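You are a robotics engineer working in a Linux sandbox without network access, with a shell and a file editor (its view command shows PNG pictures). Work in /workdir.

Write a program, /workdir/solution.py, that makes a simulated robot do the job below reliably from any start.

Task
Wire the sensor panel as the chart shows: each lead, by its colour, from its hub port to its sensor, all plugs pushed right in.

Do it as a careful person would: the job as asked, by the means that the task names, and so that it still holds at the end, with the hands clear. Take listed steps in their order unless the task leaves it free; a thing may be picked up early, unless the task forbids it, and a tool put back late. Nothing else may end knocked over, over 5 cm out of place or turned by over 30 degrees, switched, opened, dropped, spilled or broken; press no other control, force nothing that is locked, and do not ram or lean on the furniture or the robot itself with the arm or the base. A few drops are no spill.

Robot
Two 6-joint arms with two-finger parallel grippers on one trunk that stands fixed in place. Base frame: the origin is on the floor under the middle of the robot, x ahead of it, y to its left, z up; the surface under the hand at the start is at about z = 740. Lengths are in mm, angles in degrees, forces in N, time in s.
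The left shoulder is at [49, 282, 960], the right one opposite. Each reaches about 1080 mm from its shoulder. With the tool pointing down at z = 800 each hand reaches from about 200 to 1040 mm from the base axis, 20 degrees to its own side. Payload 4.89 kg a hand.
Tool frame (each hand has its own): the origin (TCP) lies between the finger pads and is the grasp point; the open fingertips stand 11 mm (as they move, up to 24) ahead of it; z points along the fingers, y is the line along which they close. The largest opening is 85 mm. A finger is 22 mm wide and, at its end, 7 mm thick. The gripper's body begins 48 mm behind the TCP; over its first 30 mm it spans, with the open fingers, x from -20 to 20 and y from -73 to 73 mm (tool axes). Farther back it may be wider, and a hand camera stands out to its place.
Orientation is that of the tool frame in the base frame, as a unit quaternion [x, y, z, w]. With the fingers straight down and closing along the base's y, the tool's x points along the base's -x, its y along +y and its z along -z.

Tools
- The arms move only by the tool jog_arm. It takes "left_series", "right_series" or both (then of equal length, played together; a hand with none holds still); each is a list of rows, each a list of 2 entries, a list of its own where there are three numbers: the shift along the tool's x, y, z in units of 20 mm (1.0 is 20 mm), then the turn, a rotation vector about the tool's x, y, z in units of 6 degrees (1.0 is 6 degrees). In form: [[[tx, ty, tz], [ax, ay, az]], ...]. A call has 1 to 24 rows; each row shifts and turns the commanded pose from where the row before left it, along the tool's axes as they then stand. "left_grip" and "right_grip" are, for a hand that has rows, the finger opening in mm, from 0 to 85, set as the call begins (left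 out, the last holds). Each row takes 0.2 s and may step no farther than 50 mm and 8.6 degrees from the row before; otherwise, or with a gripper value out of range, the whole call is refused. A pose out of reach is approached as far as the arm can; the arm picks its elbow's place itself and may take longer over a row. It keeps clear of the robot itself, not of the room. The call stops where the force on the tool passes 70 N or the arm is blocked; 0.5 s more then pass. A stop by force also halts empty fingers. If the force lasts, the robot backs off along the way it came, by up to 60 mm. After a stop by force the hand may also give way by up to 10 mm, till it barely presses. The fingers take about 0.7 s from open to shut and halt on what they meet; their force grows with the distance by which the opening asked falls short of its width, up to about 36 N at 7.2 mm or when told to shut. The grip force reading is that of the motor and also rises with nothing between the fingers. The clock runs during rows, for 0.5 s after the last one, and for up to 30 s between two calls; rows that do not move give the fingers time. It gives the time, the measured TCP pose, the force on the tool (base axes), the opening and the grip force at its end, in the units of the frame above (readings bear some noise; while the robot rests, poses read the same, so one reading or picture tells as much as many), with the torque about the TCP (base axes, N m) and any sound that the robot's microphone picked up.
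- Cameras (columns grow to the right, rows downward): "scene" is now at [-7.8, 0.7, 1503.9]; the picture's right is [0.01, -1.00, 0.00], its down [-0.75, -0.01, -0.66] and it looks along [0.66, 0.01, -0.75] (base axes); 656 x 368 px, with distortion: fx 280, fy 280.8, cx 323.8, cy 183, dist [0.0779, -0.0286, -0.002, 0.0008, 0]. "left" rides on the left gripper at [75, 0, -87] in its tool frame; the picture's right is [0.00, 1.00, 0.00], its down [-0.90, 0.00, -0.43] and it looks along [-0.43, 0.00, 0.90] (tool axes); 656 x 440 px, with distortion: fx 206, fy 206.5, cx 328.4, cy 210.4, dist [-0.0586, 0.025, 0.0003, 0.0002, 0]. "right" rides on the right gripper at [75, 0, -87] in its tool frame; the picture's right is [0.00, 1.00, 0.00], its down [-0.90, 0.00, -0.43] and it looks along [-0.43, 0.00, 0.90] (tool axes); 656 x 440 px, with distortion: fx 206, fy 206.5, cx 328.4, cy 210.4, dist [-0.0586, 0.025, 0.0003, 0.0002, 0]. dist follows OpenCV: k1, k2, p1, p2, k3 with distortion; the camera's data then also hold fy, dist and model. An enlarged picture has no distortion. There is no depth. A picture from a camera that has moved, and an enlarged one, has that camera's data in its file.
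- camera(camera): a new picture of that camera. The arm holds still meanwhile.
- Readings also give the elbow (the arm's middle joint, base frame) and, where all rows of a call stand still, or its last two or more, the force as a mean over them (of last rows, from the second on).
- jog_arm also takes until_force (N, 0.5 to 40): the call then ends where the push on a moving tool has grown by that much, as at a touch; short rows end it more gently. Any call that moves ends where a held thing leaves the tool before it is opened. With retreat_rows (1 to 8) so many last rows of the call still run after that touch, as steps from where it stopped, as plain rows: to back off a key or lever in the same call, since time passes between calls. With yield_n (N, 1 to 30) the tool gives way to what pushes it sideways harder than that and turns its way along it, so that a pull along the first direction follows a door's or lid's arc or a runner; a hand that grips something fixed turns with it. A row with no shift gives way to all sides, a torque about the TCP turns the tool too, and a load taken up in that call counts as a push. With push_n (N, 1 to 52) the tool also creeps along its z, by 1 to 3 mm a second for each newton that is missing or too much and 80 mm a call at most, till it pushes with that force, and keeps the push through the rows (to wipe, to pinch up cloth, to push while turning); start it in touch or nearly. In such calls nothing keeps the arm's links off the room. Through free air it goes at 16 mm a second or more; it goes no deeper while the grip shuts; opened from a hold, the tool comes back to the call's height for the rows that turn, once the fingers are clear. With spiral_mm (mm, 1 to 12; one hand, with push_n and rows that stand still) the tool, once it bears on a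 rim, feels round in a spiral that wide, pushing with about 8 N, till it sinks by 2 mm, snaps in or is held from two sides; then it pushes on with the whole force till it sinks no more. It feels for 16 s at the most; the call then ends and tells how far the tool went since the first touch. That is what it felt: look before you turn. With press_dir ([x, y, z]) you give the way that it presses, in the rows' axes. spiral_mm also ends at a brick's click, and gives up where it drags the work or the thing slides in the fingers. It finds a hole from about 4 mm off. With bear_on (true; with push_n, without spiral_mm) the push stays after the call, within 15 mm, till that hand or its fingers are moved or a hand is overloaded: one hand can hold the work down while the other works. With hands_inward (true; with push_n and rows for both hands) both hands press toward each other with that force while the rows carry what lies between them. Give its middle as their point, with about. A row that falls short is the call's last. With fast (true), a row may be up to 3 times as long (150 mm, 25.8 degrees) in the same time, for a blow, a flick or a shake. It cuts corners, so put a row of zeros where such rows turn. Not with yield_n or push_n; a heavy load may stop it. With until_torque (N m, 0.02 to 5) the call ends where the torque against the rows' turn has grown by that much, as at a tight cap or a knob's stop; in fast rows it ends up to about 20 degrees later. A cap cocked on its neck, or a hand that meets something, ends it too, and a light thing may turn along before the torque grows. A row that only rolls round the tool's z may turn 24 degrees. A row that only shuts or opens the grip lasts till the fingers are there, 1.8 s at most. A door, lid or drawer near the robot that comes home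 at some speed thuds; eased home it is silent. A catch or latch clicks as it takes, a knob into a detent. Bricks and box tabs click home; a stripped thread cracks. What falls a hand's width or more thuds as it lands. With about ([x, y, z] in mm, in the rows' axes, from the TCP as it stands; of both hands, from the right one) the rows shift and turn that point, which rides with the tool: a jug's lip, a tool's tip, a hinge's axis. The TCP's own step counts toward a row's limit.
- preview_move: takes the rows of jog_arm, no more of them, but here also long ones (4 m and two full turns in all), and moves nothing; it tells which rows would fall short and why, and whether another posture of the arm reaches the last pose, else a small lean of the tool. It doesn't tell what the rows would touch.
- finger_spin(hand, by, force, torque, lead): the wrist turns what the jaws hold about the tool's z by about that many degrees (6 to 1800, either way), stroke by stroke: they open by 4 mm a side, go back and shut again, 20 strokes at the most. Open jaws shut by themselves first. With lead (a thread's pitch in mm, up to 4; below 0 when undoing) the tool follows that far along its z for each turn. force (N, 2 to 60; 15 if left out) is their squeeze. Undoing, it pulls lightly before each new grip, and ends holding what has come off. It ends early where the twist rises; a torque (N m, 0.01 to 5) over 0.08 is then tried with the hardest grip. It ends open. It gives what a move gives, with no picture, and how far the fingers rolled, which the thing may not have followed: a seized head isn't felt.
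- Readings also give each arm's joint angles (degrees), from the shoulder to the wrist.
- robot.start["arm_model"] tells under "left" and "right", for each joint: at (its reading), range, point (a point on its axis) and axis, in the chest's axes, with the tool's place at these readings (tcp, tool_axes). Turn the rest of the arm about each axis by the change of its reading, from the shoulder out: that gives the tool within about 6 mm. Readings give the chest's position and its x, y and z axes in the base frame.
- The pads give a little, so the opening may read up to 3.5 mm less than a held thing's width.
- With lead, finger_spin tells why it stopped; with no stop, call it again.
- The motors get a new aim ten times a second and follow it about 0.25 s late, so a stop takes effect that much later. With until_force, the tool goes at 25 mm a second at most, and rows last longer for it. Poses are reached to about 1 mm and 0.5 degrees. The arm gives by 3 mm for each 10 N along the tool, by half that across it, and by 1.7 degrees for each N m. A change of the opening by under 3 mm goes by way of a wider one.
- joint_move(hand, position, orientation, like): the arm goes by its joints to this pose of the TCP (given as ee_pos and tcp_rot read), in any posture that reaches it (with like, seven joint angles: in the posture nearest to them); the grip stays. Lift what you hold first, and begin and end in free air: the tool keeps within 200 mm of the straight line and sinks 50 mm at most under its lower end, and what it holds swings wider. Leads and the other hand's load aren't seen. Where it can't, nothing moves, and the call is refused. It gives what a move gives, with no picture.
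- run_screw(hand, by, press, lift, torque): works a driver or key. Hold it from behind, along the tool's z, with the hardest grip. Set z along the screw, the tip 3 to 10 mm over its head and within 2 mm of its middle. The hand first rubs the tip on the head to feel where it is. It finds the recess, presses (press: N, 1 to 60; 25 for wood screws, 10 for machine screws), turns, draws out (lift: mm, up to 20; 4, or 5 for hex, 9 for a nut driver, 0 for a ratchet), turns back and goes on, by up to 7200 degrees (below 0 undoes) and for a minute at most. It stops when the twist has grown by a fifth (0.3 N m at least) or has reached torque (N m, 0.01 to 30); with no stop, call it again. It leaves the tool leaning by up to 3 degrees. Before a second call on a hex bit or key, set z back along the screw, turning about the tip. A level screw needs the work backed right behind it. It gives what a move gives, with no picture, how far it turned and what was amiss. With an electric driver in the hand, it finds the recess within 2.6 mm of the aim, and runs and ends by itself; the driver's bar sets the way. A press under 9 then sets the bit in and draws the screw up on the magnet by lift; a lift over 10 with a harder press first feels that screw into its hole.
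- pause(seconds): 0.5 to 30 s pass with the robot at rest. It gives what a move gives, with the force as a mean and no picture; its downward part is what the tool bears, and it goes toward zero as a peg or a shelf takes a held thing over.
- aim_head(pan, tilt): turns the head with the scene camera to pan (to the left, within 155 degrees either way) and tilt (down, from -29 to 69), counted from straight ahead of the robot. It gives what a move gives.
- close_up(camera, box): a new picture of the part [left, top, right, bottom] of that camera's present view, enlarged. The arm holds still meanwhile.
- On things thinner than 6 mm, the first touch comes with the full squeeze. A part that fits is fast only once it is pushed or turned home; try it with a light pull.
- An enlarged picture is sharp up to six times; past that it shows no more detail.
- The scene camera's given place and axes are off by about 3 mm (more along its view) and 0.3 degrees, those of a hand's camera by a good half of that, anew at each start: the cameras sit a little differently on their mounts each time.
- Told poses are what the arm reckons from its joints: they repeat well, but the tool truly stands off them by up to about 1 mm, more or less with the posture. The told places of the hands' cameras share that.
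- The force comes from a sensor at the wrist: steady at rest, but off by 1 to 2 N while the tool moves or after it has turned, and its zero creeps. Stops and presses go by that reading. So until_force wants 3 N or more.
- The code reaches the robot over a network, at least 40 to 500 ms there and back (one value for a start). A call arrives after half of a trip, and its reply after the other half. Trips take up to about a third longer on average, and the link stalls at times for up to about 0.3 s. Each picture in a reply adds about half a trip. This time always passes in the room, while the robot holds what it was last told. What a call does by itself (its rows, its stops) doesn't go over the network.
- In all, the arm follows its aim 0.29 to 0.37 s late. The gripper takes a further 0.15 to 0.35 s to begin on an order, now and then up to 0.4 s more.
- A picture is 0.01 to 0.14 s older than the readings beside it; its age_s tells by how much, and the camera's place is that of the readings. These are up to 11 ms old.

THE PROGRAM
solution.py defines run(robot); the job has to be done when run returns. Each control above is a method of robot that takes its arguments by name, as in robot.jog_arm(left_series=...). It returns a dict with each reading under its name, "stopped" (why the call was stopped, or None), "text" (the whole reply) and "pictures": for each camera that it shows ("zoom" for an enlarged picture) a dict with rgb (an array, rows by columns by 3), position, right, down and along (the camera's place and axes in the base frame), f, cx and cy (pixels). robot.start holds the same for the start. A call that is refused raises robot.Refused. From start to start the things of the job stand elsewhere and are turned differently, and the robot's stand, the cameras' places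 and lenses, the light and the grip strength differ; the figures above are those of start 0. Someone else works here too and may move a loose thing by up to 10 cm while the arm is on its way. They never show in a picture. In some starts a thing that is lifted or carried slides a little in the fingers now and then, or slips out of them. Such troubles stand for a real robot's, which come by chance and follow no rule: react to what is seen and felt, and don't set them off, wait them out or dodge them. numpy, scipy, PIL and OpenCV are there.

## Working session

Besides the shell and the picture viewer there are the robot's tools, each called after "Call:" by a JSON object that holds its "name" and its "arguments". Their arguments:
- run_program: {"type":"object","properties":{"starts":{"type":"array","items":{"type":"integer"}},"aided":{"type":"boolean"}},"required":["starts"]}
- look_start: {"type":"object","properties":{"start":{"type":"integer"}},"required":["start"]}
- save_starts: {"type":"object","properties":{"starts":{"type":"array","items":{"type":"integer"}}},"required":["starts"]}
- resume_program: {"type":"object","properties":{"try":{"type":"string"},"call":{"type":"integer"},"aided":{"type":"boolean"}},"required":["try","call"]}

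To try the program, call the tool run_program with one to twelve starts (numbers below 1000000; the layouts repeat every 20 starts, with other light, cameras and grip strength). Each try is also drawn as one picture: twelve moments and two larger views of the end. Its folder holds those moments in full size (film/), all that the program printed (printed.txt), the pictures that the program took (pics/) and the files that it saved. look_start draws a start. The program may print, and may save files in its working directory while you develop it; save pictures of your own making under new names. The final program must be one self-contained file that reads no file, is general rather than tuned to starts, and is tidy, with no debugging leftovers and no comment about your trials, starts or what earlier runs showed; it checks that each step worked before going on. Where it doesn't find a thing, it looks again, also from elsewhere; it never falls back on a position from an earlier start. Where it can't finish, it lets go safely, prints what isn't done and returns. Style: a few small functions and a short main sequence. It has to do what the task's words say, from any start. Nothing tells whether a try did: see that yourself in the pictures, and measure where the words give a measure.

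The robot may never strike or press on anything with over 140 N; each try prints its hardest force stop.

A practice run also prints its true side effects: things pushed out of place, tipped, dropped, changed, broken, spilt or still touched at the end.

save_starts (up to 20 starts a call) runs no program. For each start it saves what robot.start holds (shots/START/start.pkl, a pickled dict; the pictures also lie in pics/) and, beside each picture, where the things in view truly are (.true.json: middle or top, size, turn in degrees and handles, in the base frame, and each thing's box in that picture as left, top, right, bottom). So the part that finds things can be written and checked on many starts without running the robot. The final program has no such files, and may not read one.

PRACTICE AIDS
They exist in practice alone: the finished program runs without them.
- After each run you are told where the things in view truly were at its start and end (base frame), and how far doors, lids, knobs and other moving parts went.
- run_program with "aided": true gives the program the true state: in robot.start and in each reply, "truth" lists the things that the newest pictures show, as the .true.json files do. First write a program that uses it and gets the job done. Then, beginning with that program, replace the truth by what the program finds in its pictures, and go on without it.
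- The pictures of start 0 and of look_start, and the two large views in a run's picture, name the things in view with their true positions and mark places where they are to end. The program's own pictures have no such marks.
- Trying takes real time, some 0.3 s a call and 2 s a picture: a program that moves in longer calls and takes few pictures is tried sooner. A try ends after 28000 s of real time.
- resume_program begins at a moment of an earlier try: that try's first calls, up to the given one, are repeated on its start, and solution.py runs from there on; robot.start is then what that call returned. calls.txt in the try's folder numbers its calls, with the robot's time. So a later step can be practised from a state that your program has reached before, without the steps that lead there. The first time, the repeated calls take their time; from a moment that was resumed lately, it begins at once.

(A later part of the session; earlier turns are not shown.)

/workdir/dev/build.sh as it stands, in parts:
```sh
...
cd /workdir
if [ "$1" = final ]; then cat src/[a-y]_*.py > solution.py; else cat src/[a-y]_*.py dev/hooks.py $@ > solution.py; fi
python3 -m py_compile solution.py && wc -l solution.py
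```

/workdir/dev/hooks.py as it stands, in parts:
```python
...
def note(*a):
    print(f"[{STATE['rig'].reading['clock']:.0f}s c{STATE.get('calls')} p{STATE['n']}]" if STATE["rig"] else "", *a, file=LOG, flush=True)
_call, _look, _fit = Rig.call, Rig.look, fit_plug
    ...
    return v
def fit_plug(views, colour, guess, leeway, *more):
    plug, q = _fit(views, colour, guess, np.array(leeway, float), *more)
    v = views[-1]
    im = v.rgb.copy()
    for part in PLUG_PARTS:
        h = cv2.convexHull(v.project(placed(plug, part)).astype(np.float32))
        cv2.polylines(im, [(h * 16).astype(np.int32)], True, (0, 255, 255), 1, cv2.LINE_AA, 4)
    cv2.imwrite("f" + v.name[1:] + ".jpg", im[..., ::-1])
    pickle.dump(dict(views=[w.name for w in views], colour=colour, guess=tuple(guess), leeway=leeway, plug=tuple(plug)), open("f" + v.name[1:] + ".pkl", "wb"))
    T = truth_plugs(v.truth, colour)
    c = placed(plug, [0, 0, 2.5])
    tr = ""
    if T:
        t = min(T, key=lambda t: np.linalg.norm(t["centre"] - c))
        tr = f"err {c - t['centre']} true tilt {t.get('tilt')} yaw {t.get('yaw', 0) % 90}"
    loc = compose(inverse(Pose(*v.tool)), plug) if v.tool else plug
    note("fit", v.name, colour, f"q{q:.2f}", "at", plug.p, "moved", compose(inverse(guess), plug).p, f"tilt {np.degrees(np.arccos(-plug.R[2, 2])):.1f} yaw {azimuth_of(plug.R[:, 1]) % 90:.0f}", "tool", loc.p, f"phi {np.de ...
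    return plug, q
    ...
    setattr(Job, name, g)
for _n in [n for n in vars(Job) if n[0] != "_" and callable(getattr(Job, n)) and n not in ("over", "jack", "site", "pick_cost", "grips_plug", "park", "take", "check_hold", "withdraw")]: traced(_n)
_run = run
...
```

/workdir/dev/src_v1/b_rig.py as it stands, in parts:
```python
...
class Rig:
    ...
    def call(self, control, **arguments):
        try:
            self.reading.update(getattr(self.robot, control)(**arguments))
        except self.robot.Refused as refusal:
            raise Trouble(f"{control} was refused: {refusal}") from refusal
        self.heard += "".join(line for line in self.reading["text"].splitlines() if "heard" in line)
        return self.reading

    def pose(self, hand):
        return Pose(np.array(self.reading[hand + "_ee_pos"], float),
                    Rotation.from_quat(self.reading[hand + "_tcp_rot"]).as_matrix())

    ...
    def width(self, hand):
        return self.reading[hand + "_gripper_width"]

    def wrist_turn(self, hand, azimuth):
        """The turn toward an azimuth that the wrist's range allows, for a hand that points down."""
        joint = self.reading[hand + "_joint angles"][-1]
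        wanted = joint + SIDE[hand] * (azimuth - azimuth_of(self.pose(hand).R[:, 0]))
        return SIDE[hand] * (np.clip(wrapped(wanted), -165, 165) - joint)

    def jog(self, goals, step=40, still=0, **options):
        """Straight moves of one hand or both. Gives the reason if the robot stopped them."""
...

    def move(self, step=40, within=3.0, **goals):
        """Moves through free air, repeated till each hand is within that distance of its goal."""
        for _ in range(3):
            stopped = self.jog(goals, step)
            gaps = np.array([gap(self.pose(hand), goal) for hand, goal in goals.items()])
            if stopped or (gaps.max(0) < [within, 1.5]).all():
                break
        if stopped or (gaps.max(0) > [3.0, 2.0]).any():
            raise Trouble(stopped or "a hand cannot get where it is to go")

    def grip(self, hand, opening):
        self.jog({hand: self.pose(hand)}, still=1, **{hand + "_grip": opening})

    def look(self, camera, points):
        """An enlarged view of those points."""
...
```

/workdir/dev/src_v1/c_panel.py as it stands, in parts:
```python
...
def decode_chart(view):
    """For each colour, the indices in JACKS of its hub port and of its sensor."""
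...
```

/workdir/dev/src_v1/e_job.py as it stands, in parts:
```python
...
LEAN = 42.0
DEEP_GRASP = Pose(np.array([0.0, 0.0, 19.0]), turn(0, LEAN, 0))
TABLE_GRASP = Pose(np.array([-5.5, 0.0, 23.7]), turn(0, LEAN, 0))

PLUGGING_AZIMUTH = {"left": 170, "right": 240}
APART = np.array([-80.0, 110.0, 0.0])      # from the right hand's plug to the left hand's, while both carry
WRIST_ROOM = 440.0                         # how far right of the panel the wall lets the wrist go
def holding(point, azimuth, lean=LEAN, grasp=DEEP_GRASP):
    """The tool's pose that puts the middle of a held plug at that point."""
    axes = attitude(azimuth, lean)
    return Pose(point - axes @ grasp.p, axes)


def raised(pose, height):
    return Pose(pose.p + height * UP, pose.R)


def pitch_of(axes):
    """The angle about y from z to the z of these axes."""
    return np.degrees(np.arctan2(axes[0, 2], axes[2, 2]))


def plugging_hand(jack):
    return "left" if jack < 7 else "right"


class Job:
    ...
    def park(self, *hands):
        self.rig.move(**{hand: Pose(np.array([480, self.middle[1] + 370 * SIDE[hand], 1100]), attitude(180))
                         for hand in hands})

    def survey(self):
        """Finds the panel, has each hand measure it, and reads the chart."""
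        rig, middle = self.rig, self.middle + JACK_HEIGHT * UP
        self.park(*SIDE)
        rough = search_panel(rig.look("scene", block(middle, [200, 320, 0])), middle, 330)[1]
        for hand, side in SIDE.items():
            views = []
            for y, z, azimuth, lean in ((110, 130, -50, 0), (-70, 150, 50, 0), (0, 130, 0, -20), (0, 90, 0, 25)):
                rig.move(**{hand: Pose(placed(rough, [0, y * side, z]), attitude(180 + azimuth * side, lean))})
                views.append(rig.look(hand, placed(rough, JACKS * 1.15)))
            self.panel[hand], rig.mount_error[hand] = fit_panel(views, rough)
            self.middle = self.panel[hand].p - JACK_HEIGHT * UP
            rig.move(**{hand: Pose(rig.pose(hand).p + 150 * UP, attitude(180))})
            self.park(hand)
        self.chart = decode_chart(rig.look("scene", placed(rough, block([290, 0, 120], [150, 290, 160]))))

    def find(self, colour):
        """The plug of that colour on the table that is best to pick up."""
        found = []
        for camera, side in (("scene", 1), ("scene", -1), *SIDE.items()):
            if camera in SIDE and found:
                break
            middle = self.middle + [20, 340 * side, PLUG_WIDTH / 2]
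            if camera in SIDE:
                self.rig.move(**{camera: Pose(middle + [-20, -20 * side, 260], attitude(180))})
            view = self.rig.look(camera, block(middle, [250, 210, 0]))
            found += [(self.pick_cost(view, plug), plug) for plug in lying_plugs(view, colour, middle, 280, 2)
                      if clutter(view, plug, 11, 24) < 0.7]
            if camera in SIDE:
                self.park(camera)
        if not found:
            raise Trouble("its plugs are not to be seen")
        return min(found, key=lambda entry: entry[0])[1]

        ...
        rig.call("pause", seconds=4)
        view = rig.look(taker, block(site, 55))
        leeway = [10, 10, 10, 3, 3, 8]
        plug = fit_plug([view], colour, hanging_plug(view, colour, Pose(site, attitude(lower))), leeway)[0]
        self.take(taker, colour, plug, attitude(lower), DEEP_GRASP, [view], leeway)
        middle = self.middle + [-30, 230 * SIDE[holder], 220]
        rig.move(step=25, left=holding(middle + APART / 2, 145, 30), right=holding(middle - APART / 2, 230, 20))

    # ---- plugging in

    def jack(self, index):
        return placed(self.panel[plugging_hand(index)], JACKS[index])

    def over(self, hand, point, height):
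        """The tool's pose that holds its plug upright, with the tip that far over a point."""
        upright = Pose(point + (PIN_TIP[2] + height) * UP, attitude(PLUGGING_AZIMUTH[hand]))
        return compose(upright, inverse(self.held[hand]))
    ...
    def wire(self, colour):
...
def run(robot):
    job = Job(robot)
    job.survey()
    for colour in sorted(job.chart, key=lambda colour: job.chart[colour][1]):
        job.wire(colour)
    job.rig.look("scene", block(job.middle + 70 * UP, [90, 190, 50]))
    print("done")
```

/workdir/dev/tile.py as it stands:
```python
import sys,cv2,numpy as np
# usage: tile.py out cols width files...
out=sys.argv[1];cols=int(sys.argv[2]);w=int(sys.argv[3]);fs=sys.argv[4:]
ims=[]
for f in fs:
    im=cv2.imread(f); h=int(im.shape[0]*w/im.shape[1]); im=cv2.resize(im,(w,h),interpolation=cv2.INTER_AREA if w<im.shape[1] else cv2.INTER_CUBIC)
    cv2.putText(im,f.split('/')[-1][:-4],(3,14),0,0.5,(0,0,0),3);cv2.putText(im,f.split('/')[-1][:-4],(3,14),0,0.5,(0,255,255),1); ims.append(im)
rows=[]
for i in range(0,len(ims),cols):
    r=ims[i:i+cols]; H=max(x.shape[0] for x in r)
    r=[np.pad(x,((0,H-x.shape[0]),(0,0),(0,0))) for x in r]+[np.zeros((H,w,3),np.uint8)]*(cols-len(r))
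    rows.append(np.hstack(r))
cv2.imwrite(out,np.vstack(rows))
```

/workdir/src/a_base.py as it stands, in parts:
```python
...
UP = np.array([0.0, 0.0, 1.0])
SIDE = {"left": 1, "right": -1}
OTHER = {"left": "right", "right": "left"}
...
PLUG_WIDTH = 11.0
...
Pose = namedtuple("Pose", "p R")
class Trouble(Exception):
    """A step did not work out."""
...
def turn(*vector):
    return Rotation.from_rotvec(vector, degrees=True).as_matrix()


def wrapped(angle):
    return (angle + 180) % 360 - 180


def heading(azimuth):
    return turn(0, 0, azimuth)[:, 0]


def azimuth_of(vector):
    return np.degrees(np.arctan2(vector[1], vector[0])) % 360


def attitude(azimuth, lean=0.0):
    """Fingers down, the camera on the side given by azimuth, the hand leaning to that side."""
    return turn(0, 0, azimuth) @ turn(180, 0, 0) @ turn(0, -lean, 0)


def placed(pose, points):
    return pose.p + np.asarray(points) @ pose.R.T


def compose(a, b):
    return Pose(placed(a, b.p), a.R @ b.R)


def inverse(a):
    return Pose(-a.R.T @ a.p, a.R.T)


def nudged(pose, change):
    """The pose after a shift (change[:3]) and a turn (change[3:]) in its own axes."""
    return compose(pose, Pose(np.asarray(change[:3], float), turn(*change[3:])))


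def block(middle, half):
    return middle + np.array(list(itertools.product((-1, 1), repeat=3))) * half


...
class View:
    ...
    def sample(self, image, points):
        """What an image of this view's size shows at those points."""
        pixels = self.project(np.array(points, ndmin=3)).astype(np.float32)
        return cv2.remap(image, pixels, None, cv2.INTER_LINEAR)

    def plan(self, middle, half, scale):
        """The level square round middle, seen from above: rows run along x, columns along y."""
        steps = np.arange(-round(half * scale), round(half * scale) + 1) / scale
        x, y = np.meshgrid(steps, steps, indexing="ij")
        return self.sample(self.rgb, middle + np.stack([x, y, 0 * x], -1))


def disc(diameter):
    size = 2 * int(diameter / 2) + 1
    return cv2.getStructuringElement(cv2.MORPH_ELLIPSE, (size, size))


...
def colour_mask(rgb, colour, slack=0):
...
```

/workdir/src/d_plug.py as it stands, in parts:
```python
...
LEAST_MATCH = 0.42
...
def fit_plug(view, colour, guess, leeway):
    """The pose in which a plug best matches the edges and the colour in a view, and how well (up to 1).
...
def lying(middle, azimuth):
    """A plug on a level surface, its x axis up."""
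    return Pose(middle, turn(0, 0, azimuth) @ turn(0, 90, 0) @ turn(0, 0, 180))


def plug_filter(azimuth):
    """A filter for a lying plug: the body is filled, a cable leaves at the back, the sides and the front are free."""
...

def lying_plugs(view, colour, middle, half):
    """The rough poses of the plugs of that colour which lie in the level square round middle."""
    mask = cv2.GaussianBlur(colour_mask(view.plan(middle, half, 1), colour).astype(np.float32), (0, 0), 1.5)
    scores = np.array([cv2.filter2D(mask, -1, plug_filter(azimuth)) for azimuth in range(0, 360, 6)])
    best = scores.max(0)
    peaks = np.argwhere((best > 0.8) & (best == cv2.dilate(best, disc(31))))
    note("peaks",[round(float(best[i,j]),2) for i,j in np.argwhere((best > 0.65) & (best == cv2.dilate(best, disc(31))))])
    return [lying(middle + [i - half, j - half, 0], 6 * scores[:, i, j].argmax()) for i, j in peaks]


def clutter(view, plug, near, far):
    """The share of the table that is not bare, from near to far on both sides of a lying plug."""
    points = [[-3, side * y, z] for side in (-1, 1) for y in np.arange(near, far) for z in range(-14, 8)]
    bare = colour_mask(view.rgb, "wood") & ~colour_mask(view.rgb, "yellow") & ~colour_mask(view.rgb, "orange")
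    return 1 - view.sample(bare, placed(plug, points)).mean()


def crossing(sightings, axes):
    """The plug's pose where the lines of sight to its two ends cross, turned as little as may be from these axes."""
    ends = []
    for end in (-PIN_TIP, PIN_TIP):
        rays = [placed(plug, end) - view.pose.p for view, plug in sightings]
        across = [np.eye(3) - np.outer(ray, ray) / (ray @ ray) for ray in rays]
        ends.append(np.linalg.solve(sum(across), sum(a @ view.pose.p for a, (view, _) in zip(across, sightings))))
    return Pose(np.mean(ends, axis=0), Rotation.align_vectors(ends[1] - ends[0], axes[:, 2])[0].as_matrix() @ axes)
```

```bash
cd /workdir && python3 - <<'EOF'
p='src/d_plug.py'; s=open(p).read()
a=s.index('def lying_plugs'); b=s.index('def crossing')
new='''def clutter(view, plug, near, far, back=-14, front=8):
    """The share of the table that is not bare, from near to far on both sides of a lying plug."""
    points = [[-3, side * y, z] for side in (-1, 1) for y in np.arange(near, far) for z in range(back, front)]
    bare = colour_mask(view.rgb, "wood") & ~colour_mask(view.rgb, "yellow") & ~colour_mask(view.rgb, "orange")
    return 1 - view.sample(bare, placed(plug, points)).mean()


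def lying_plugs(view, colour, middle, half):
    """What looks like a plug of that colour in the level square round middle, the likeliest first."""
    mask = cv2.GaussianBlur(colour_mask(view.plan(middle, half, 1), colour).astype(np.float32), (0, 0), 1.5)
    scores = np.array([cv2.filter2D(mask, -1, plug_filter(azimuth)) for azimuth in range(0, 360, 6)])
    best = scores.max(0)
    peaks = np.argwhere((best > 0.75) & (best == cv2.dilate(best, disc(31))))
    plugs = [(best[i, j], lying(middle + [i - half, j - half, 0], 6 * scores[:, i, j].argmax())) for i, j in peaks]
    plugs = [(score - clutter(view, plug, 11, 24), plug) for score, plug in plugs]
    return [plug for score, plug in sorted(plugs, key=lambda entry: -entry[0]) if score > 0.65]


'''
s=s[:a]+new+s[b:]
s=s.replace('''def clutter(view, plug, near, far, back=-14, front=8):
    """The share of the table that is not bare, from near to far on both sides of a lying plug."""
    points = [[-3, side * y, z] for side in (-1, 1) for y in np.arange(near, far) for z in range(back, front)]
    bare = colour_mask(view.rgb, "wood") & ~colour_mask(view.rgb, "yellow") & ~colour_mask(view.rgb, "orange")
    return 1 - view.sample(bare, placed(plug, points)).mean()
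''','''def clutter(view, plug, near, far, back=-14, front=8):
    """The share of the table that is not bare, from near to far on both sides of a lying plug."""
    points = [[[-3, side * y, z] for side in (-1, 1) for y in np.arange(near, far)] for z in range(back, front)]
    rgb = view.sample(view.rgb, placed(plug, points))
    return 1 - (colour_mask(rgb, "wood") & ~colour_mask(rgb, "yellow") & ~colour_mask(rgb, "orange")).mean()
''')
open(p,'w').write(s)

p='src/b_rig.py'; s=open(p).read()
s=s.replace('''    def move(self, step=40, within=3.0, **goals):
        """Moves through free air, repeated till each hand is within that distance of its goal."""
        for _ in range(3):
            stopped = self.jog(goals, step)
''','''    def move(self, step=40, within=3.0, gently=False, **goals):
        """Moves through free air, repeated till each hand is within that distance of its goal."""
        for _ in range(3):
            stopped = self.jog(goals, step, **({"until_force": 12} if gently else {}))
''')
s=s.replace('''    def grip(self, hand, opening):
        self.jog(''','''    def grip(self, hand, opening):
        if abs(self.width(hand) - opening) < 1:
            return
        self.jog(''')
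open(p,'w').write(s)

p='src/e_job.py'; s=open(p).read()
a=s.index('    def find(self'); b=s.index('    # ---- plugging in')
new='''    def candidates(self, camera, colour, middle):
        """The plugs of that colour that a camera sees lying round middle, each after the cost of picking it up."""
        found = []
        for rough in lying_plugs(self.rig.look(camera, block(middle, [250, 210, 0])), colour, middle, 280)[:4]:
            view = self.rig.look(camera, block(rough.p, [40, 40, 10]))
            fits = [fit_plug(view, colour, nudged(rough, [0, 0, 0, flip, 0, 0]), [0.1, 2, 4, 8, 1, 0.1]) for flip in (0, 180)]
            plug, match = max(fits, key=lambda fit: fit[1])
            note("cand", plug.p, round(azimuth_of(plug.R[:, 2])), [round(float(f[1]), 2) for f in fits], round(clutter(view, plug, 8, 20), 2))
            if match > LEAST_MATCH:
                tries = sum(np.linalg.norm(plug.p - place) < 25 for place in self.tried)
                by_wall = placed(plug, [0, 0, -200])[1] < self.middle[1] - WRIST_ROOM
                found.append((plug.R[0, 2] + 20 * clutter(view, plug, 8, 20) + 4 * tries + 20 * by_wall - 10 * match, plug))
        return found

    def find(self, colour):
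        """The plug of that colour that is best to pick up. If the head sees none, the hands look."""
        sides = {hand: self.middle + [20, 340 * side, PLUG_WIDTH / 2] for hand, side in SIDE.items()}
        found = [entry for middle in sides.values() for entry in self.candidates("scene", colour, middle)]
        for hand, middle in sides.items():
            if not found:
                self.rig.move(**{hand: Pose(middle + [-20, -20 * SIDE[hand], 260], attitude(180))})
                found = self.candidates(hand, colour, middle)
                self.park(hand)
        if not found:
            raise Trouble("its plugs are not to be seen")
        return min(found, key=lambda entry: entry[0])[1]

    def sight(self, hand, colour, guess, leeway):
        """A view of a plug from the hand's camera, and the plug's pose in it."""
        view = self.rig.look(hand, placed(guess, block(0, np.add([8, 12, 30], 2 * max(leeway[:3])))))
        plug, match = fit_plug(view, colour, guess, leeway)
        if match < LEAST_MATCH:
            raise Trouble("the plug is not where it was")
        return view, plug

    def locate(self, hand, colour, plug, leeway, azimuth, leans):
        """Measures a plug's pose from two directions. Gives the second view too."""
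        sightings = []
        for lean in leans:
            axes = attitude(azimuth, lean)
            self.rig.move(**{hand: Pose(plug.p - axes @ IN_SIGHT, axes)})
            self.rig.grip(hand, 85)
            view, plug = self.sight(hand, colour, plug, leeway)
            sightings.append((view, plug))
        return view, crossing(sightings, plug.R)

    # ---- taking hold

    def take(self, hand, colour, plug, axes, grasp, opening):
        """Closes in on a plug from along the x of these axes, looking on the way, and grips it."""
        rig = self.rig
        axes = axes @ turn(0, np.clip(pitch_of(axes.T @ plug.R), -10, 10), 0)
        for distance in (35, 0, 0, 0):
            aim = Pose(plug.p + distance * axes[:, 0], axes)
            rig.move(step=15, within=0.6, gently=not distance, **{hand: compose(aim, inverse(grasp))})
            rig.grip(hand, opening)
            plug = self.sight(hand, colour, plug, [0.5, 3, 2, 3, 0.5, 0.5])[1]
            if np.linalg.norm(plug.p - aim.p) < 2.5:
                break
        self.held[hand] = between_fingers(rig.pose(hand), plug)
        rig.grip(hand, 0)
        note("width", rig.width(hand), rig.reading[hand + "_grip_force"])
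        if not self.grips_plug(hand):
            raise Trouble("the fingers missed the plug")

    def grips_plug(self, hand):
        return hand in self.held and abs(self.rig.width(hand) - PLUG_WIDTH) < 3

    def check_hold(self, hand, colour):
        """Measures anew how the plug sits in the fingers."""
        tool = self.rig.pose(hand)
        plug = self.sight(hand, colour, compose(tool, self.held[hand]), [1, 0.5, 3, 1, 3, 1])[1]
        self.held[hand] = between_fingers(tool, plug)
        if not self.grips_plug(hand):
            raise Trouble("the plug has slipped")

    def pick(self, colour):
        """Lifts the lead off the table by one plug."""
        rig, plug = self.rig, self.find(colour)
        hand = "left" if plug.p[1] > self.middle[1] else "right"
        self.tried.append(plug.p)
        rig.move(**{hand: Pose(plug.p + 220 * UP, attitude(180))})
        swing = rig.wrist_turn(hand, azimuth_of(plug.R[:, 2]))
        rig.move(**{hand: Pose(plug.p + 190 * UP, attitude(180 + swing / 2))})
        view, plug = self.locate(hand, colour, plug, [2, 10, 10, 10, 5, 1], 180 + swing, (-15, LEAN - 90))
        azimuth = 180 + swing + np.clip(wrapped(azimuth_of(plug.R[:, 2]) - 180 - swing), -8, 8)
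        cable_beside = clutter(view, plug, 7.5, 19, -9, 2) > 0.02
        note("located", plug.p, plug.R[:, 2], "clutter", round(clutter(view, plug, 7.5, 19, -9, 2), 2))
        self.take(hand, colour, plug, lying(plug.p, azimuth).R, HIGH_GRASP if cable_beside else TABLE_GRASP, 22)
        rig.move(step=15, **{hand: raised(rig.pose(hand), 40)})
        rig.move(step=25, **{hand: holding(plug.p - 100 * heading(azimuth) + 290 * UP, 180 + swing / 2, -15)})

    def site(self, hand):
        """Where the free plug is to hang from this hand: over the table, on the hand's own side."""
        return self.middle + [-30, 300 * SIDE[hand], 64]

    def take_other_end(self, colour):
        """The empty hand takes the plug that hangs from the other."""
        rig, (holder,) = self.rig, self.held
        taker, site = OTHER[holder], self.site(holder)
        lower = 180 + 45 * SIDE[holder]
        # A plug that hangs askew is turned so that the closing fingers will set it straight.
        for upper in (lower - 90 * SIDE[holder] + TWIST, lower - 180 * SIDE[holder] + TWIST):
            rig.move(step=25, **{holder: holding(site + 63 * heading(upper) + 221 * UP, upper, -15, self.held[holder])})
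            self.check_hold(holder, colour)
            rig.move(**{taker: holding(site + 150 * heading(lower) + 190 * UP, lower, 30)})
            rig.call("pause", seconds=4)
            plug = self.locate(taker, colour, Pose(site, attitude(lower)), [15, 15, 15, 15, 15, 1], lower, (20, 48))[1]
            note("located", plug.p, plug.R[:, 2], "pitch", round(pitch_of(attitude(lower).T @ plug.R)))
            if abs(pitch_of(attitude(lower).T @ plug.R)) < 16:
                break
        self.take(taker, colour, plug, attitude(lower), DEEP_GRASP, 36)
        middle = self.middle + [-30, 230 * SIDE[holder], 220]
        rig.move(step=25, left=holding(middle + APART / 2, 145, 30), right=holding(middle - APART / 2, 230, 20))

'''
s=s[:a]+new+s[b:]
s=s.replace('''TABLE_GRASP = Pose(np.array([-5.5, 0.0, 23.7]), turn(0, LEAN, 0))
''','''TABLE_GRASP = Pose(np.array([-5.5, 0.0, 23.7]), turn(0, LEAN, 0))      # the fingertips just clear the table
HIGH_GRASP = nudged(TABLE_GRASP, [-2.6, 0, 0, 0, 0, 0])                 # they clear a cable on it
IN_SIGHT = np.array([-75.0, 0.0, 130.0])   # a place in the tool frame that the hand's camera sees well
TWIST = 10.0                               # between a lead's two plugs when it hangs
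''')
s=s.replace('''def plugging_hand(jack):''','''def between_fingers(tool, plug):
    """A plug's pose in the tool frame once the fingers have centred it."""
    seen = compose(inverse(tool), plug)
    return Pose(seen.p * [1, 0, 1], turn(0, pitch_of(seen.R), 0))


def plugging_hand(jack):''')
s=s.replace('''        job.wire(colour)
    job.rig.look("scene", block(job.middle + 70 * UP, [90, 190, 50]))
''','''        job.wire(colour)
        job.rig.look("scene", placed(job.panel["left"], block([0, 0, 20], [60, 160, 25])))
''')
s=s.replace('''        self.chart = decode_chart(''','''        rig.look("scene", placed(self.panel["left"], block([0, 0, 20], [60, 160, 25])))
        self.chart = decode_chart(''')
open(p,'w').write(s)

p='dev/hooks.py'; s=open(p).read()
s=s.replace('''def fit_plug(views, colour, guess, leeway, *more):
    plug, q = _fit(views, colour, guess, np.array(leeway, float), *more)
    v = views[-1]
''','''def fit_plug(v, colour, guess, leeway):
    plug, q = _fit(v, colour, guess, leeway)
    if v.tool is None: return plug, q
    views = [v]
''')
s=s.replace('''"withdraw")]''','''"withdraw", "sight", "locate", "candidates")]''')
open(p,'w').write(s)
EOF
dev/build.sh; cat dev/lg.sh
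```

```text
818 solution.py
#!/bin/bash
# latest run folder for a start
ls -d /workdir/runs/*_start$1 | tail -n 1
```

Call:
{"name": "run_program", "arguments": {"starts": [26,1], "aided": true}}

```text
start 26: the program ran to its end; ended at 835 s after 503 calls; force stops 0; side effects: none; picture: runs/018_start26/film.png
truly, at the start (base frame, mm): blue sensor lead middle [678.0, 297.0, 742.0]; blue sensor plug middle [538.0, 298.0, 745.0], turned 89.0 degrees; blue sensor plug middle [817.0, 296.0, 745.0], turned -91.0 degrees; yellow sensor lead middle [657.0, -175.0, 742.0]; yellow sensor plug middle [517.0, -175.0, 745.0], turned 90.0 degrees; yellow sensor plug middle [796.0, -175.0, 745.0], turned -90.0 degrees; white sensor lead middle [655.0, 243.0, 742.0]; white sensor plug middle [516.0, 253.0, 745.0], turned 86.0 degrees; white sensor plug middle [795.0, 233.0, 745.0], turned -94.0 degrees; red sensor lead middle [720.0, -276.0, 742.0]; red sensor plug middle [581.0, -259.0, 745.0], turned 83.0 degrees; red sensor plug middle [858.0, -293.0, 745.0], turned -97.0 degrees; purple sensor lead middle [751.0, 349.0, 742.0]; purple sensor plug middle [615.0, 319.0, 745.0], turned 102.0 degrees; purple sensor plug middle [888.0, 378.0, 745.0], turned -78.0 degrees; green sensor lead middle [742.0, -231.0, 742.0]
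truly, at the end (base frame, mm): blue sensor lead middle [661.0, 100.0, 854.0]; blue sensor plug middle [600.0, 131.0, 782.0], turned 80.0 degrees; blue sensor plug middle [693.0, 70.0, 782.0], turned -122.0 degrees; yellow sensor lead middle [655.0, 137.0, 834.0]; yellow sensor plug middle [697.0, 160.0, 781.0], turned 151.0 degrees; yellow sensor plug middle [598.0, 97.0, 782.0], turned -10.0 degrees; white sensor lead middle [600.0, -234.0, 760.0]; white sensor plug middle [684.0, -235.0, 747.0], turned 6.0 degrees; white sensor plug middle [544.0, -272.0, 749.0], turned -133.0 degrees; red sensor lead middle [648.0, 81.0, 827.0]; red sensor plug middle [695.0, 115.0, 782.0], turned 150.0 degrees; red sensor plug middle [595.0, 30.0, 782.0], turned -9.0 degrees; purple sensor lead middle [751.0, 349.0, 742.0]; purple sensor plug middle [615.0, 319.0, 745.0], turned 102.0 degrees; purple sensor plug middle [888.0, 378.0, 745.0], turned -78.0 degrees; green sensor lead middle [648.0, 7.0, 828.0]
white lead: the plug is not where it was
white lead: the plug is not where it was
white lead: the plug is not where it was
white lead: the plug is not where it was
white lead: the plug is not where it was
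white lead: the plug is not where it was
white lead: a hand cannot get where it is to go
white lead: a hand cannot get where it is to go
EXC <run_path>.Trouble: the white lead is not wired

start 1: the program ran to its end; ended at 154 s after 115 calls; force stops 0; side effects: none; picture: runs/018_start1/film.png
truly, at the start (base frame, mm): blue sensor lead middle [738.0, 273.0, 742.0]; blue sensor plug middle [599.0, 266.0, 745.0], turned 93.0 degrees; blue sensor plug middle [878.0, 280.0, 745.0], turned -87.0 degrees; yellow sensor lead middle [832.0, -201.0, 743.0]; yellow sensor plug middle [692.0, -195.0, 746.0], turned 88.0 degrees; yellow sensor plug middle [971.0, -207.0, 745.0], turned -92.0 degrees; white sensor lead middle [751.0, 243.0, 742.0]; white sensor plug middle [611.0, 238.0, 745.0], turned 92.0 degrees; white sensor plug middle [890.0, 248.0, 745.0], turned -88.0 degrees; red sensor lead middle [757.0, -310.0, 742.0]; red sensor plug middle [619.0, -286.0, 745.0], turned 80.0 degrees; red sensor plug middle [894.0, -333.0, 745.0], turned -100.0 degrees; purple sensor lead middle [827.0, 365.0, 742.0]; purple sensor plug middle [694.0, 325.0, 745.0], turned 107.0 degrees; purple sensor plug middle [961.0, 405.0, 745.0], turned -73.0 degrees; green sensor lead middle [727.0, -198.0, 743.0]
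truly, at the end (base frame, mm): blue sensor lead middle [738.0, 273.0, 742.0]; blue sensor plug middle [599.0, 266.0, 745.0], turned 93.0 degrees; blue sensor plug middle [878.0, 280.0, 745.0], turned -87.0 degrees; yellow sensor lead middle [832.0, -201.0, 743.0]; yellow sensor plug middle [692.0, -195.0, 746.0], turned 88.0 degrees; yellow sensor plug middle [971.0, -207.0, 745.0], turned -92.0 degrees; white sensor lead middle [751.0, 243.0, 742.0]; white sensor plug middle [611.0, 238.0, 745.0], turned 92.0 degrees; white sensor plug middle [890.0, 248.0, 745.0], turned -88.0 degrees; red sensor lead middle [757.0, -310.0, 742.0]; red sensor plug middle [619.0, -286.0, 745.0], turned 80.0 degrees; red sensor plug middle [894.0, -333.0, 745.0], turned -100.0 degrees; purple sensor lead middle [827.0, 365.0, 742.0]; purple sensor plug middle [694.0, 325.0, 745.0], turned 107.0 degrees; purple sensor plug middle [961.0, 405.0, 745.0], turned -73.0 degrees; green sensor lead middle [727.0, -198.0, 743.0]
yellow lead: a hand cannot get where it is to go
yellow lead: a hand cannot get where it is to go
yellow lead: a hand cannot get where it is to go
yellow lead: a hand cannot get where it is to go
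yellow lead: a hand cannot get where it is to go
yellow lead: a hand cannot get where it is to go
yellow lead: a hand cannot get where it is to go
yellow lead: a hand cannot get where it is to go
EXC <run_path>.Trouble: the yellow lead is not wired
```

```bash
cd /workdir && cat > dev/v.sh <<'EOF'
#!/bin/bash
# v.sh S [from-line [count]] : compact log of the latest run of a start
f=$(/workdir/dev/lg.sh $1)/log.txt
grep -v '^  File\|^    \|> let_go\|> carry\|> find\|> pick\|> take_o\|it sank and bears\|> plug_in\|^$' $f | sed 's/  */ /g; s/\[ /[/g; s/ \]/]/g' | cut -c1-210 | tail -n +${2:-1} | head -n ${3:-1000}
EOF
chmod +x dev/v.sh; dev/v.sh 1 1 14; echo; dev/v.sh 26 | sed -n '3,22p'; echo; dev/v.sh 26 | sed -n '/wire white/,$p' | head -50
```

```text
[0s c3 p0] > survey
[36s c27 p11] > wire yellow
[36s c30 p14] cand [965. -213. 747.5] 358 [0.65, 0.57] 0.0
[36s c31 p15] cand [691.8 -200.6 747.5] 178 [0.67, 0.58] 0.19
[36s c32 p16] cand [833.7 -203.8 747.5] 206 [0.37, 0.39] 0.01
[44s c33 p16] right hand out of reach, approached as far as the arm can: row 12 (row 12: joint 3 at its end (1 is at the shoulder); short by 5.0 mm and 0.0 degrees)
[44s c34 p16] right hand out of reach, approached as far as the arm can: row 1 (row 1: joint 3 at its end (1 is at the shoulder); short by 21.0 mm and 0.0 degrees)
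[45s c35 p16] right hand out of reach, approached as far as the arm can: row 1 (row 1: joint 3 at its end (1 is at the shoulder); short by 20.0 mm and 0.0 degrees)
[45s c35 p16] TROUBLE a hand cannot get where it is to go
[45s c35 p16] > recover yellow
[55s c41 p16] right hand out of reach, approached as far as the arm can: row 1 (row 1: joint 3 at its end (1 is at the shoulder); short by 7.0 mm and 0.0 degrees)
[59s c45 p19] cand [965.2 -213.1 747.5] 358 [0.64, 0.6] 0.0
[59s c46 p20] cand [691.7 -200.6 747.5] 178 [0.67, 0.57] 0.19
[59s c47 p21] cand [834.6 -205.3 747.5] 34 [0.39, 0.38] 0.1

[38s c30 p14] cand [790.6 -173.5 745.2] 0 [0.73, 0.63] 0.0
[38s c31 p15] cand [519. -173. 745.2] 180 [0.75, 0.66] 0.0
[46s c35 p16] fit v016_right yellow q0.80 at [519.1 -175.5 745.] moved [-0.2 -2.5 -0.1] tilt 91.0 yaw 0 tool [-74.8 -2.8 131.5] phi 76.3 err [-0.4 -0.5 0.] true tilt 90 yaw 0.0
[49s c37 p17] fit v017_right yellow q0.79 at [518.8 -175.4 744.5] moved [-0.5 0.1 0.3] tilt 89.1 yaw 90 tool [-74.9 -0.4 129.8] phi 41.0 err [-0.7 -0.4 -0.5] true tilt 90 yaw 0.0
[49s c37 p17] located [519. -175.5 745.1] [-1. -0. 0.] clutter 0.0
[56s c42 p18] fit v018_right yellow q0.79 at [519.4 -175.4 745.] moved [-0.1 0.1 -0.4] tilt 90.1 yaw 90 tool [-31.5 0.3 46.3] phi 42.0 err [-0.1 -0.4 0.] true tilt 90 yaw 0.0
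[60s c46 p19] fit v019_right yellow q0.78 at [519.5 -175.2 745.] moved [-0. 0.2 -0.1] tilt 90.1 yaw 90 tool [-6.1 -0.1 23.5] phi 42.3 err [0. -0.2 0.] true tilt 90 yaw 0.0
[63s c47 p19] width 10.8 21.0
[69s c51 p20] fit v020_right yellow q0.65 at [575. -324.8 1024.2] moved [0.2 0.3 0.8] tilt 57.6 yaw 55 tool [-5.5 0.3 23.9] phi 42.5 err [-0.2 0.5 -1.2] true tilt 60 yaw 55.0
[80s c55 p21] fit v021_left yellow q0.79 at [612.9 -274.6 803.5] moved [-1.6 -0.5 0.2] tilt 2.1 yaw 45 tool [-75.5 -0.4 131.] phi 21.6 err [-1.2 2.4 1.] true tilt 4 yaw 45.0
[82s c57 p22] fit v022_left yellow q0.80 at [616.7 -278.4 801.5] moved [-5.5 0.1 1.8] tilt 3.4 yaw 45 tool [-77.2 0.2 135.7] phi 51.1 err [2.6 -0.3 -1.] true tilt 4 yaw 45.0
[82s c57 p22] located [614.5 -276.2 802.] [-0.1 0. -1.] pitch 4
[89s c62 p23] fit v023_left yellow q0.82 at [614.4 -276.3 801.9] moved [0. -0.2 0.] tilt 3.9 yaw 45 tool [-25.8 0. 42.6] phi 41.8 err [0.2 1.8 -0.5] true tilt 4 yaw 45.0
[92s c64 p24] fit v024_left yellow q0.82 at [614.3 -276.4 802.] moved [-0. -0.2 -0.] tilt 4.0 yaw 45 tool [-0.3 -0.3 18.6] phi 41.9 err [0.1 1.6 -0.5] true tilt 4 yaw 45.0
[94s c65 p24] width 10.8 20.9
[105s c71 p25] fit v025_right yellow q0.58 at [696.5 158.7 814.4] moved [0.5 -0.1 0.7] tilt 0.6 yaw 60 tool [-4.6 -0.1 24.1] phi 43.3 err [-0.5 -0.3 -1.1] true tilt 1 yaw 60.0
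[105s c72 p26] jack [-0.1 0.5 0.] 1.11
[112s c74 p26] tip [1.1 1.8 -14.8] [-1.4 2.1 -0.2] heard: snap
[124s c81 p27] fit v027_left yellow q0.69 at [599.1 98.3 813.4] moved [-0.2 0.4 2.9] tilt 0.8 yaw 80 tool [1.5 0.4 20.9] phi 41.4 err [0.1 0.4 -1.1] true tilt 1 yaw 80.0
[124s c82 p28] jack [0.1 0.4 0.] 1.51

[453s c284 p83] > wire white
[453s c286 p85] cand [519.7 253.2 745.2] 175 [0.73, 0.59] 0.0
[453s c287 p86] cand [791.7 232.3 745.2] 356 [0.71, 0.6] 0.25
[453s c288 p87] cand [906.4 255.3 745.2] 257 [0.32, 0.35] 0.46
[453s c290 p89] cand [735.8 -134.5 745.2] 179 [0.4, 0.44] 0.0
[466s c295 p90] fit v090_left white q0.75 at [519.7 253.4 745.3] moved [0.1 0.1 0.] tilt 90.5 yaw 86 tool [-75.4 0.8 129.9] phi 75.5 err [1.2 0.5 0.3] true tilt 90 yaw 86.0
[469s c297 p91] fit v091_left white q0.77 at [518.9 253.5 744.8] moved [-0.5 0.1 0.8] tilt 89.1 yaw 86 tool [-75.4 -0.1 130.4] phi 40.9 err [0.4 0.7 -0.3] true tilt 90 yaw 86.0
[469s c297 p91] located [519.3 253.4 746.2] [-1. 0.1 -0.] clutter 0.0
[474s c300 p92] fit v092_left white q0.80 at [519.4 253.5 746.2] moved [-0. 0.1 -0.1] tilt 89.8 yaw 86 tool [-31.7 -0.3 47.1] phi 41.8 err [0.9 0.7 1.2] true tilt 90 yaw 86.0
[477s c302 p93] fit v093_left white q0.77 at [519.6 253.4 746.1] moved [-0.1 -0.1 -0.2] tilt 89.8 yaw 86 tool [-5.3 -0.1 23.8] phi 42.3 err [1.1 0.5 1.1] true tilt 90 yaw 86.0
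[480s c303 p93] width 10.8 20.9
[486s c307 p94] fit v094_left white q0.63 at [560.4 363.4 1024.2] moved [-0.5 0.7 0.8] tilt 56.8 yaw 55 tool [-5.1 0.7 24.7] phi 41.6 err [-0.3 0.6 -0.1] true tilt 58 yaw 55.0
[499s c312 p95] fit v095_right white q0.63 at [609.5 323.8 800.3] moved [3.9 -0.3 3.4] tilt 1.0 yaw 45 tool [-70.5 -0.4 131.5] phi 19.8 err [0.5 0.9 -2.2] true tilt 3 yaw 44.0
[501s c314 p96] fit v096_right white q0.57 at [607.3 321.6 800.9] moved [3.2 -0. -0.6] tilt 6.1 yaw 45 tool [-73.2 -0.6 127.8] phi 41.9 err [-1.5 -1.2 -1.6] true tilt 3 yaw 44.0
[501s c314 p96] located [609. 323.3 800.9] [-0. 0. -1.] pitch 0
[506s c317 p97] fit v097_right white q0.63 at [609.2 323.1 800.5] moved [-0. -0.3 0.4] tilt 1.4 yaw 45 tool [-25.6 -0. 43.2] phi 42.3 err [0.2 0.2 -2.] true tilt 3 yaw 44.0
[511s c321 p98] fit v098_right white q0.68 at [608.8 323.5 800.2] moved [0. 0.6 0.3] tilt 0.9 yaw 45 tool [-0.3 0.9 19.2] phi 41.8 err [-0.2 0.6 -2.3] true tilt 3 yaw 44.0
[513s c322 p98] width 11.2 21.0
[523s c328 p99] fit v099_right white q0.36 at [687.3 -20.1 815.] moved [-0.2 0.3 -0.] tilt 0.5 yaw 60 tool [-0.4 0.3 19.4] phi 42.0 err [-0.7 -0.1 -0.5] true tilt 2 yaw 60.0
[523s c328 p99] TROUBLE the plug is not where it was
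[523s c328 p99] > recover white
[533s c333 p99] > lift_clear right
[542s c338 p100] fit v100_right white q0.56 at [576. -325.5 1024.6] moved [0.3 0.3 0.2] tilt 56.5 yaw 55 tool [0.1 0.3 19.2] phi 41.4 err [-0.2 -0.2 0.2] true tilt 55 yaw 54.0
[554s c343 p101] fit v101_left white q0.58 at [563.3 -296.1 813.] moved [18.3 -50.8 -9.3] tilt 20.5 yaw 44 tool [-61.3 -50.7 114.7] phi 0.8 err [2.7 -1.9 -1.3] true tilt 23 yaw 34.0
[556s c345 p102] fit v102_left white q0.58 at [562.9 -294.7 813.2] moved [1.1 0.6 -0.7] tilt 26.7 yaw 43 tool [-74.2 -0. 129.3] phi 21.9 err [2.5 -0.7 -1.] true tilt 23 yaw 34.0
[556s c345 p102] located [563. -295.1 813.7] [0.1 -0.3 -1.] pitch -16
[560s c347 p103] fit v103_right white q0.63 at [663. -309.3 1024.8] moved [0. 0.3 -0.6] tilt 55.0 yaw 55 tool [-0.3 0.3 18.8] phi 39.8 err [0.7 -0.5 0.4] true tilt 55 yaw 54.0
[569s c351 p104] fit v104_left white q0.57 at [621. -311. 819.8] moved [-33.1 -20.5 -16.1] tilt 22.4 yaw 46 tool [-111.8 -19.5 125.] phi 10.8 err [-6.1 9.3 5.5] true tilt 23 yaw 32.0
[571s c353 p105] fit v105_left white q0.62 at [623.8 -314.7 814.4] moved [-3.8 -2.6 5.5] tilt 23.3 yaw 46 tool [-73.3 -0.8 137.7] phi 37.7 err [-3.2 5.6 0.1] true tilt 23 yaw 32.0
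[571s c353 p105] located [628.4 -319.7 813.6] [0.3 0.2 -0.9] pitch -5
[578s c358 p106] fit v106_left white q0.62 at [628.5 -319.6 813.3] moved [0.1 0. 0.3] tilt 22.1 yaw 46 tool [-25.7 0.7 42.7] phi 42.1 err [1.3 0.9 -1.] true tilt 23 yaw 32.0
[583s c362 p107] fit v107_left white q0.60 at [628.4 -319.8 813.1] moved [-0.1 -0.2 0.1] tilt 22.2 yaw 46 tool [-0.1 0.1 18.9] phi 41.9 err [1.2 0.7 -1.2] true tilt 23 yaw 32.0
[586s c363 p107] width 11.5 20.3
[596s c369 p108] fit v108_right white q0.39 at [687.4 -19.8 814.3] moved [-0. 0.5 0.9] tilt 1.2 yaw 60 tool [0.3 0.5 19.5] phi 39.0 err [-0.7 0.2 -1.2] true tilt 1 yaw 60.0
[596s c369 p108] TROUBLE the plug is not where it was
[596s c369 p108] > recover white
[606s c374 p108] > lift_clear right
[615s c379 p109] fit v109_right white q0.58 at [575.1 -324.2 1024.4] moved [0.2 0.2 -0.1] tilt 55.9 yaw 55 tool [-0.2 0.2 18.6] phi 40.7 err [-1.1 -0.9 1.] true tilt 55 yaw 55.0
[629s c385 p110] fit v110_left white q0.39 at [575.5 -321. 797.9] moved [-7.9 -59.7 5.8] tilt 25.6 yaw 43 tool [-78.7 -58.6 138.8] phi 11.6 err [13. -23.9 -20.4] true tilt 28 yaw 16.0
[629s c385 p110] TROUBLE the plug is not where it was
[629s c385 p110] > recover white
[641s c390 p110] > lift_clear right
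[645s c393 p110] > lay_down right
[660s c403 p112] cand [724.4 179.1 745.2] 183 [0.43, 0.45] 0.53
[660s c404 p113] cand [906.5 257.9 745.2] 258 [0.32, 0.36] 0.46
[660s c406 p115] cand [532.5 -276.1 745.2] 145 [0.6, 0.52] 0.0
[660s c407 p116] cand [682.8 -227.6 745.2] 246 [0.53, 0.49] 0.12
[660s c408 p117] cand [736.4 -134.5 745.2] 179 [0.39, 0.45] 0.0
[674s c413 p118] fit v118_right white q0.55 at [530.5 -277. 745.4] moved [0.2 -1.9 1.1] tilt 87.5 yaw 52 tool [-73.4 -3. 131.2] phi 72.7 err [0.5 -0.5 -4.7] true tilt 69 yaw 35.0
[677s c415 p119] fit v119_right white q0.48 at [527.9 -275.4 745.4] moved [0.2 -0.3 3.] tilt 83.3 yaw 52 tool [-72.7 0.2 132.4] phi 35.5 err [-2.1 1.1 -4.9] true tilt 69 yaw 35.0
```

```bash
cd /workdir && dev/v.sh 26 | sed -n '/wire white/,$p' | tail -n +51 | cut -c1-190| head -40; R=runs/018_start26; python3 dev/tile.py dev/t.png 4 400 $R/f099_right.jpg $R/f101_left.jpg $R/f104_left.jpg $R/f107_left.jpg $R/f108_right.jpg $R/f110_left.jpg $R/f118_right.jpg $R/f119_right.jpg $R/v114_scene.png $R/v083_scene.png $R/v089_scene.png $R/v085_scene.png
```

```text
[677s c415 p119] located [529. -276. 750.1] [-0.8 0.6 -0.1] clutter 0.0
[682s c419 p120] fit v120_right white q0.51 at [528.7 -277.5 750.1] moved [-0. -1.3 -0.7] tilt 85.1 yaw 54 tool [-31.4 -0.9 46.6] phi 42.2 err [-1.3 -1. -0.1] true tilt 69 yaw 35.0
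[686s c422 p121] fit v121_right white q0.64 at [529.8 -278.4 750.3] moved [0. -0.1 -1.4] tilt 85.1 yaw 53 tool [-6.9 0.2 22.8] phi 41.4 err [-0.1 -0.9 1.1] true tilt 76 yaw 39.0
[689s c423 p121] width 13.2 21.1
[696s c427 p122] fit v122_right white q0.48 at [575.7 -324.4 1024.7] moved [-0.3 0.8 0.4] tilt 56.8 yaw 54 tool [-6.9 0.8 23.2] phi 41.7 err [-0.5 -0. 0.4] true tilt 48 yaw 21.0
[709s c432 p123] fit v123_left white q0.40 at [574.1 -311.6 825.7] moved [-0.4 -54.1 -22.] tilt 20.6 yaw 45 tool [-82.2 -54.9 109.7] phi 20.0 err [7.5 -11.3 -6.6] true tilt 34 yaw 58.0
[709s c432 p123] TROUBLE the plug is not where it was
[709s c432 p123] > recover white
[720s c437 p123] > lift_clear right
[726s c442 p124] fit v124_right white q0.47 at [574.8 -324.8 1025.1] moved [0. 0.5 0.3] tilt 55.2 yaw 54 tool [-6.6 0.5 23.4] phi 40.4 err [-0.5 -0.4 0.7] true tilt 48 yaw 21.0
[742s c448 p125] fit v125_left white q0.40 at [576.6 -318.2 819.1] moved [-6.7 -57. -15.4] tilt 20.4 yaw 45 tool [-88.5 -56.5 117.1] phi 17.1 err [12. -19.8 -14.3] true tilt 33 yaw 58.0
[742s c448 p125] TROUBLE the plug is not where it was
[742s c448 p125] > recover white
[755s c454 p125] > lift_clear right
[761s c459 p126] fit v126_right white q0.47 at [575.2 -325.3 1024.5] moved [-0.1 0.8 1.] tilt 54.2 yaw 54 tool [-6.1 0.8 24.2] phi 39.0 err [-1. 0. 0.1] true tilt 48 yaw 22.0
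[773s c464 p127] fit v127_left white q0.40 at [573.9 -310.4 825.9] moved [0.6 -53.4 -22.2] tilt 19.2 yaw 46 tool [-82.3 -53.2 108.9] phi 27.2 err [8.2 -11.8 -6.5] true tilt 33 yaw 58.0
[773s c464 p127] TROUBLE the plug is not where it was
[773s c464 p127] > recover white
[785s c469 p127] > lift_clear right
[790s c472 p127] > lay_down right
[805s c482 p129] cand [724.3 179. 745.2] 184 [0.42, 0.46] 0.53
[805s c483 p130] cand [906.4 255.9 745.2] 257 [0.32, 0.35] 0.46
[805s c485 p132] cand [682.1 -230.9 745.2] 273 [0.68, 0.62] 0.1
[805s c486 p133] cand [546.3 -271.9 745.2] 136 [0.66, 0.57] 0.0
[805s c487 p134] cand [736. -134.5 745.2] 179 [0.4, 0.45] 0.0
[819s c492 p135] fit v135_right white q0.49 at [717.4 -127.7 744.9] moved [-0.3 6.5 18.7] tilt 93.0 yaw 90 tool [-57.1 6.8 135.4] phi 77.9 err [30.9 107.3 -1.9] true tilt 84 yaw 6.0
[821s c493 p135] right hand out of reach, approached as far as the arm can: row 4 (row 4: joint 3 at its end (1 is at the shoulder); short by 5.0 mm and 2.0 degrees)
[822s c494 p135] right hand out of reach, approached as far as the arm can: row 1 (row 1: joint 3 at its end (1 is at the shoulder); short by 10.0 mm and 5.0 degrees)
[823s c495 p135] right hand out of reach, approached as far as the arm can: row 1 (row 1: joint 3 at its end (1 is at the shoulder); short by 10.0 mm and 4.0 degrees)
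[823s c495 p135] TROUBLE a hand cannot get where it is to go
[823s c495 p135] > recover white
[832s c500 p135] right hand out of reach, approached as far as the arm can: row 1 (row 1: joint 3 at its end (1 is at the shoulder); short by 10.0 mm and 0.0 degrees)
[833s c501 p135] right hand out of reach, approached as far as the arm can: row 1 (row 1: joint 3 at its end (1 is at the shoulder); short by 23.0 mm and 0.0 degrees)
[834s c502 p135] right hand out of reach, approached as far as the arm can: row 1 (row 1: joint 3 at its end (1 is at the shoulder); short by 20.0 mm and 0.0 degrees)
[835s c503 p135] right hand out of reach, approached as far as the arm can: row 1 (row 1: joint 3 at its end (1 is at the shoulder); short by 30.0 mm and 0.0 degrees)
[835s c503 p135] TROUBLE a hand cannot get where it is to go
[835s c503 p135] Traceback (most recent call last):
<run_path>.Trouble: the white lead is not wired
[835s c503 p135] end 78 s cpu
```

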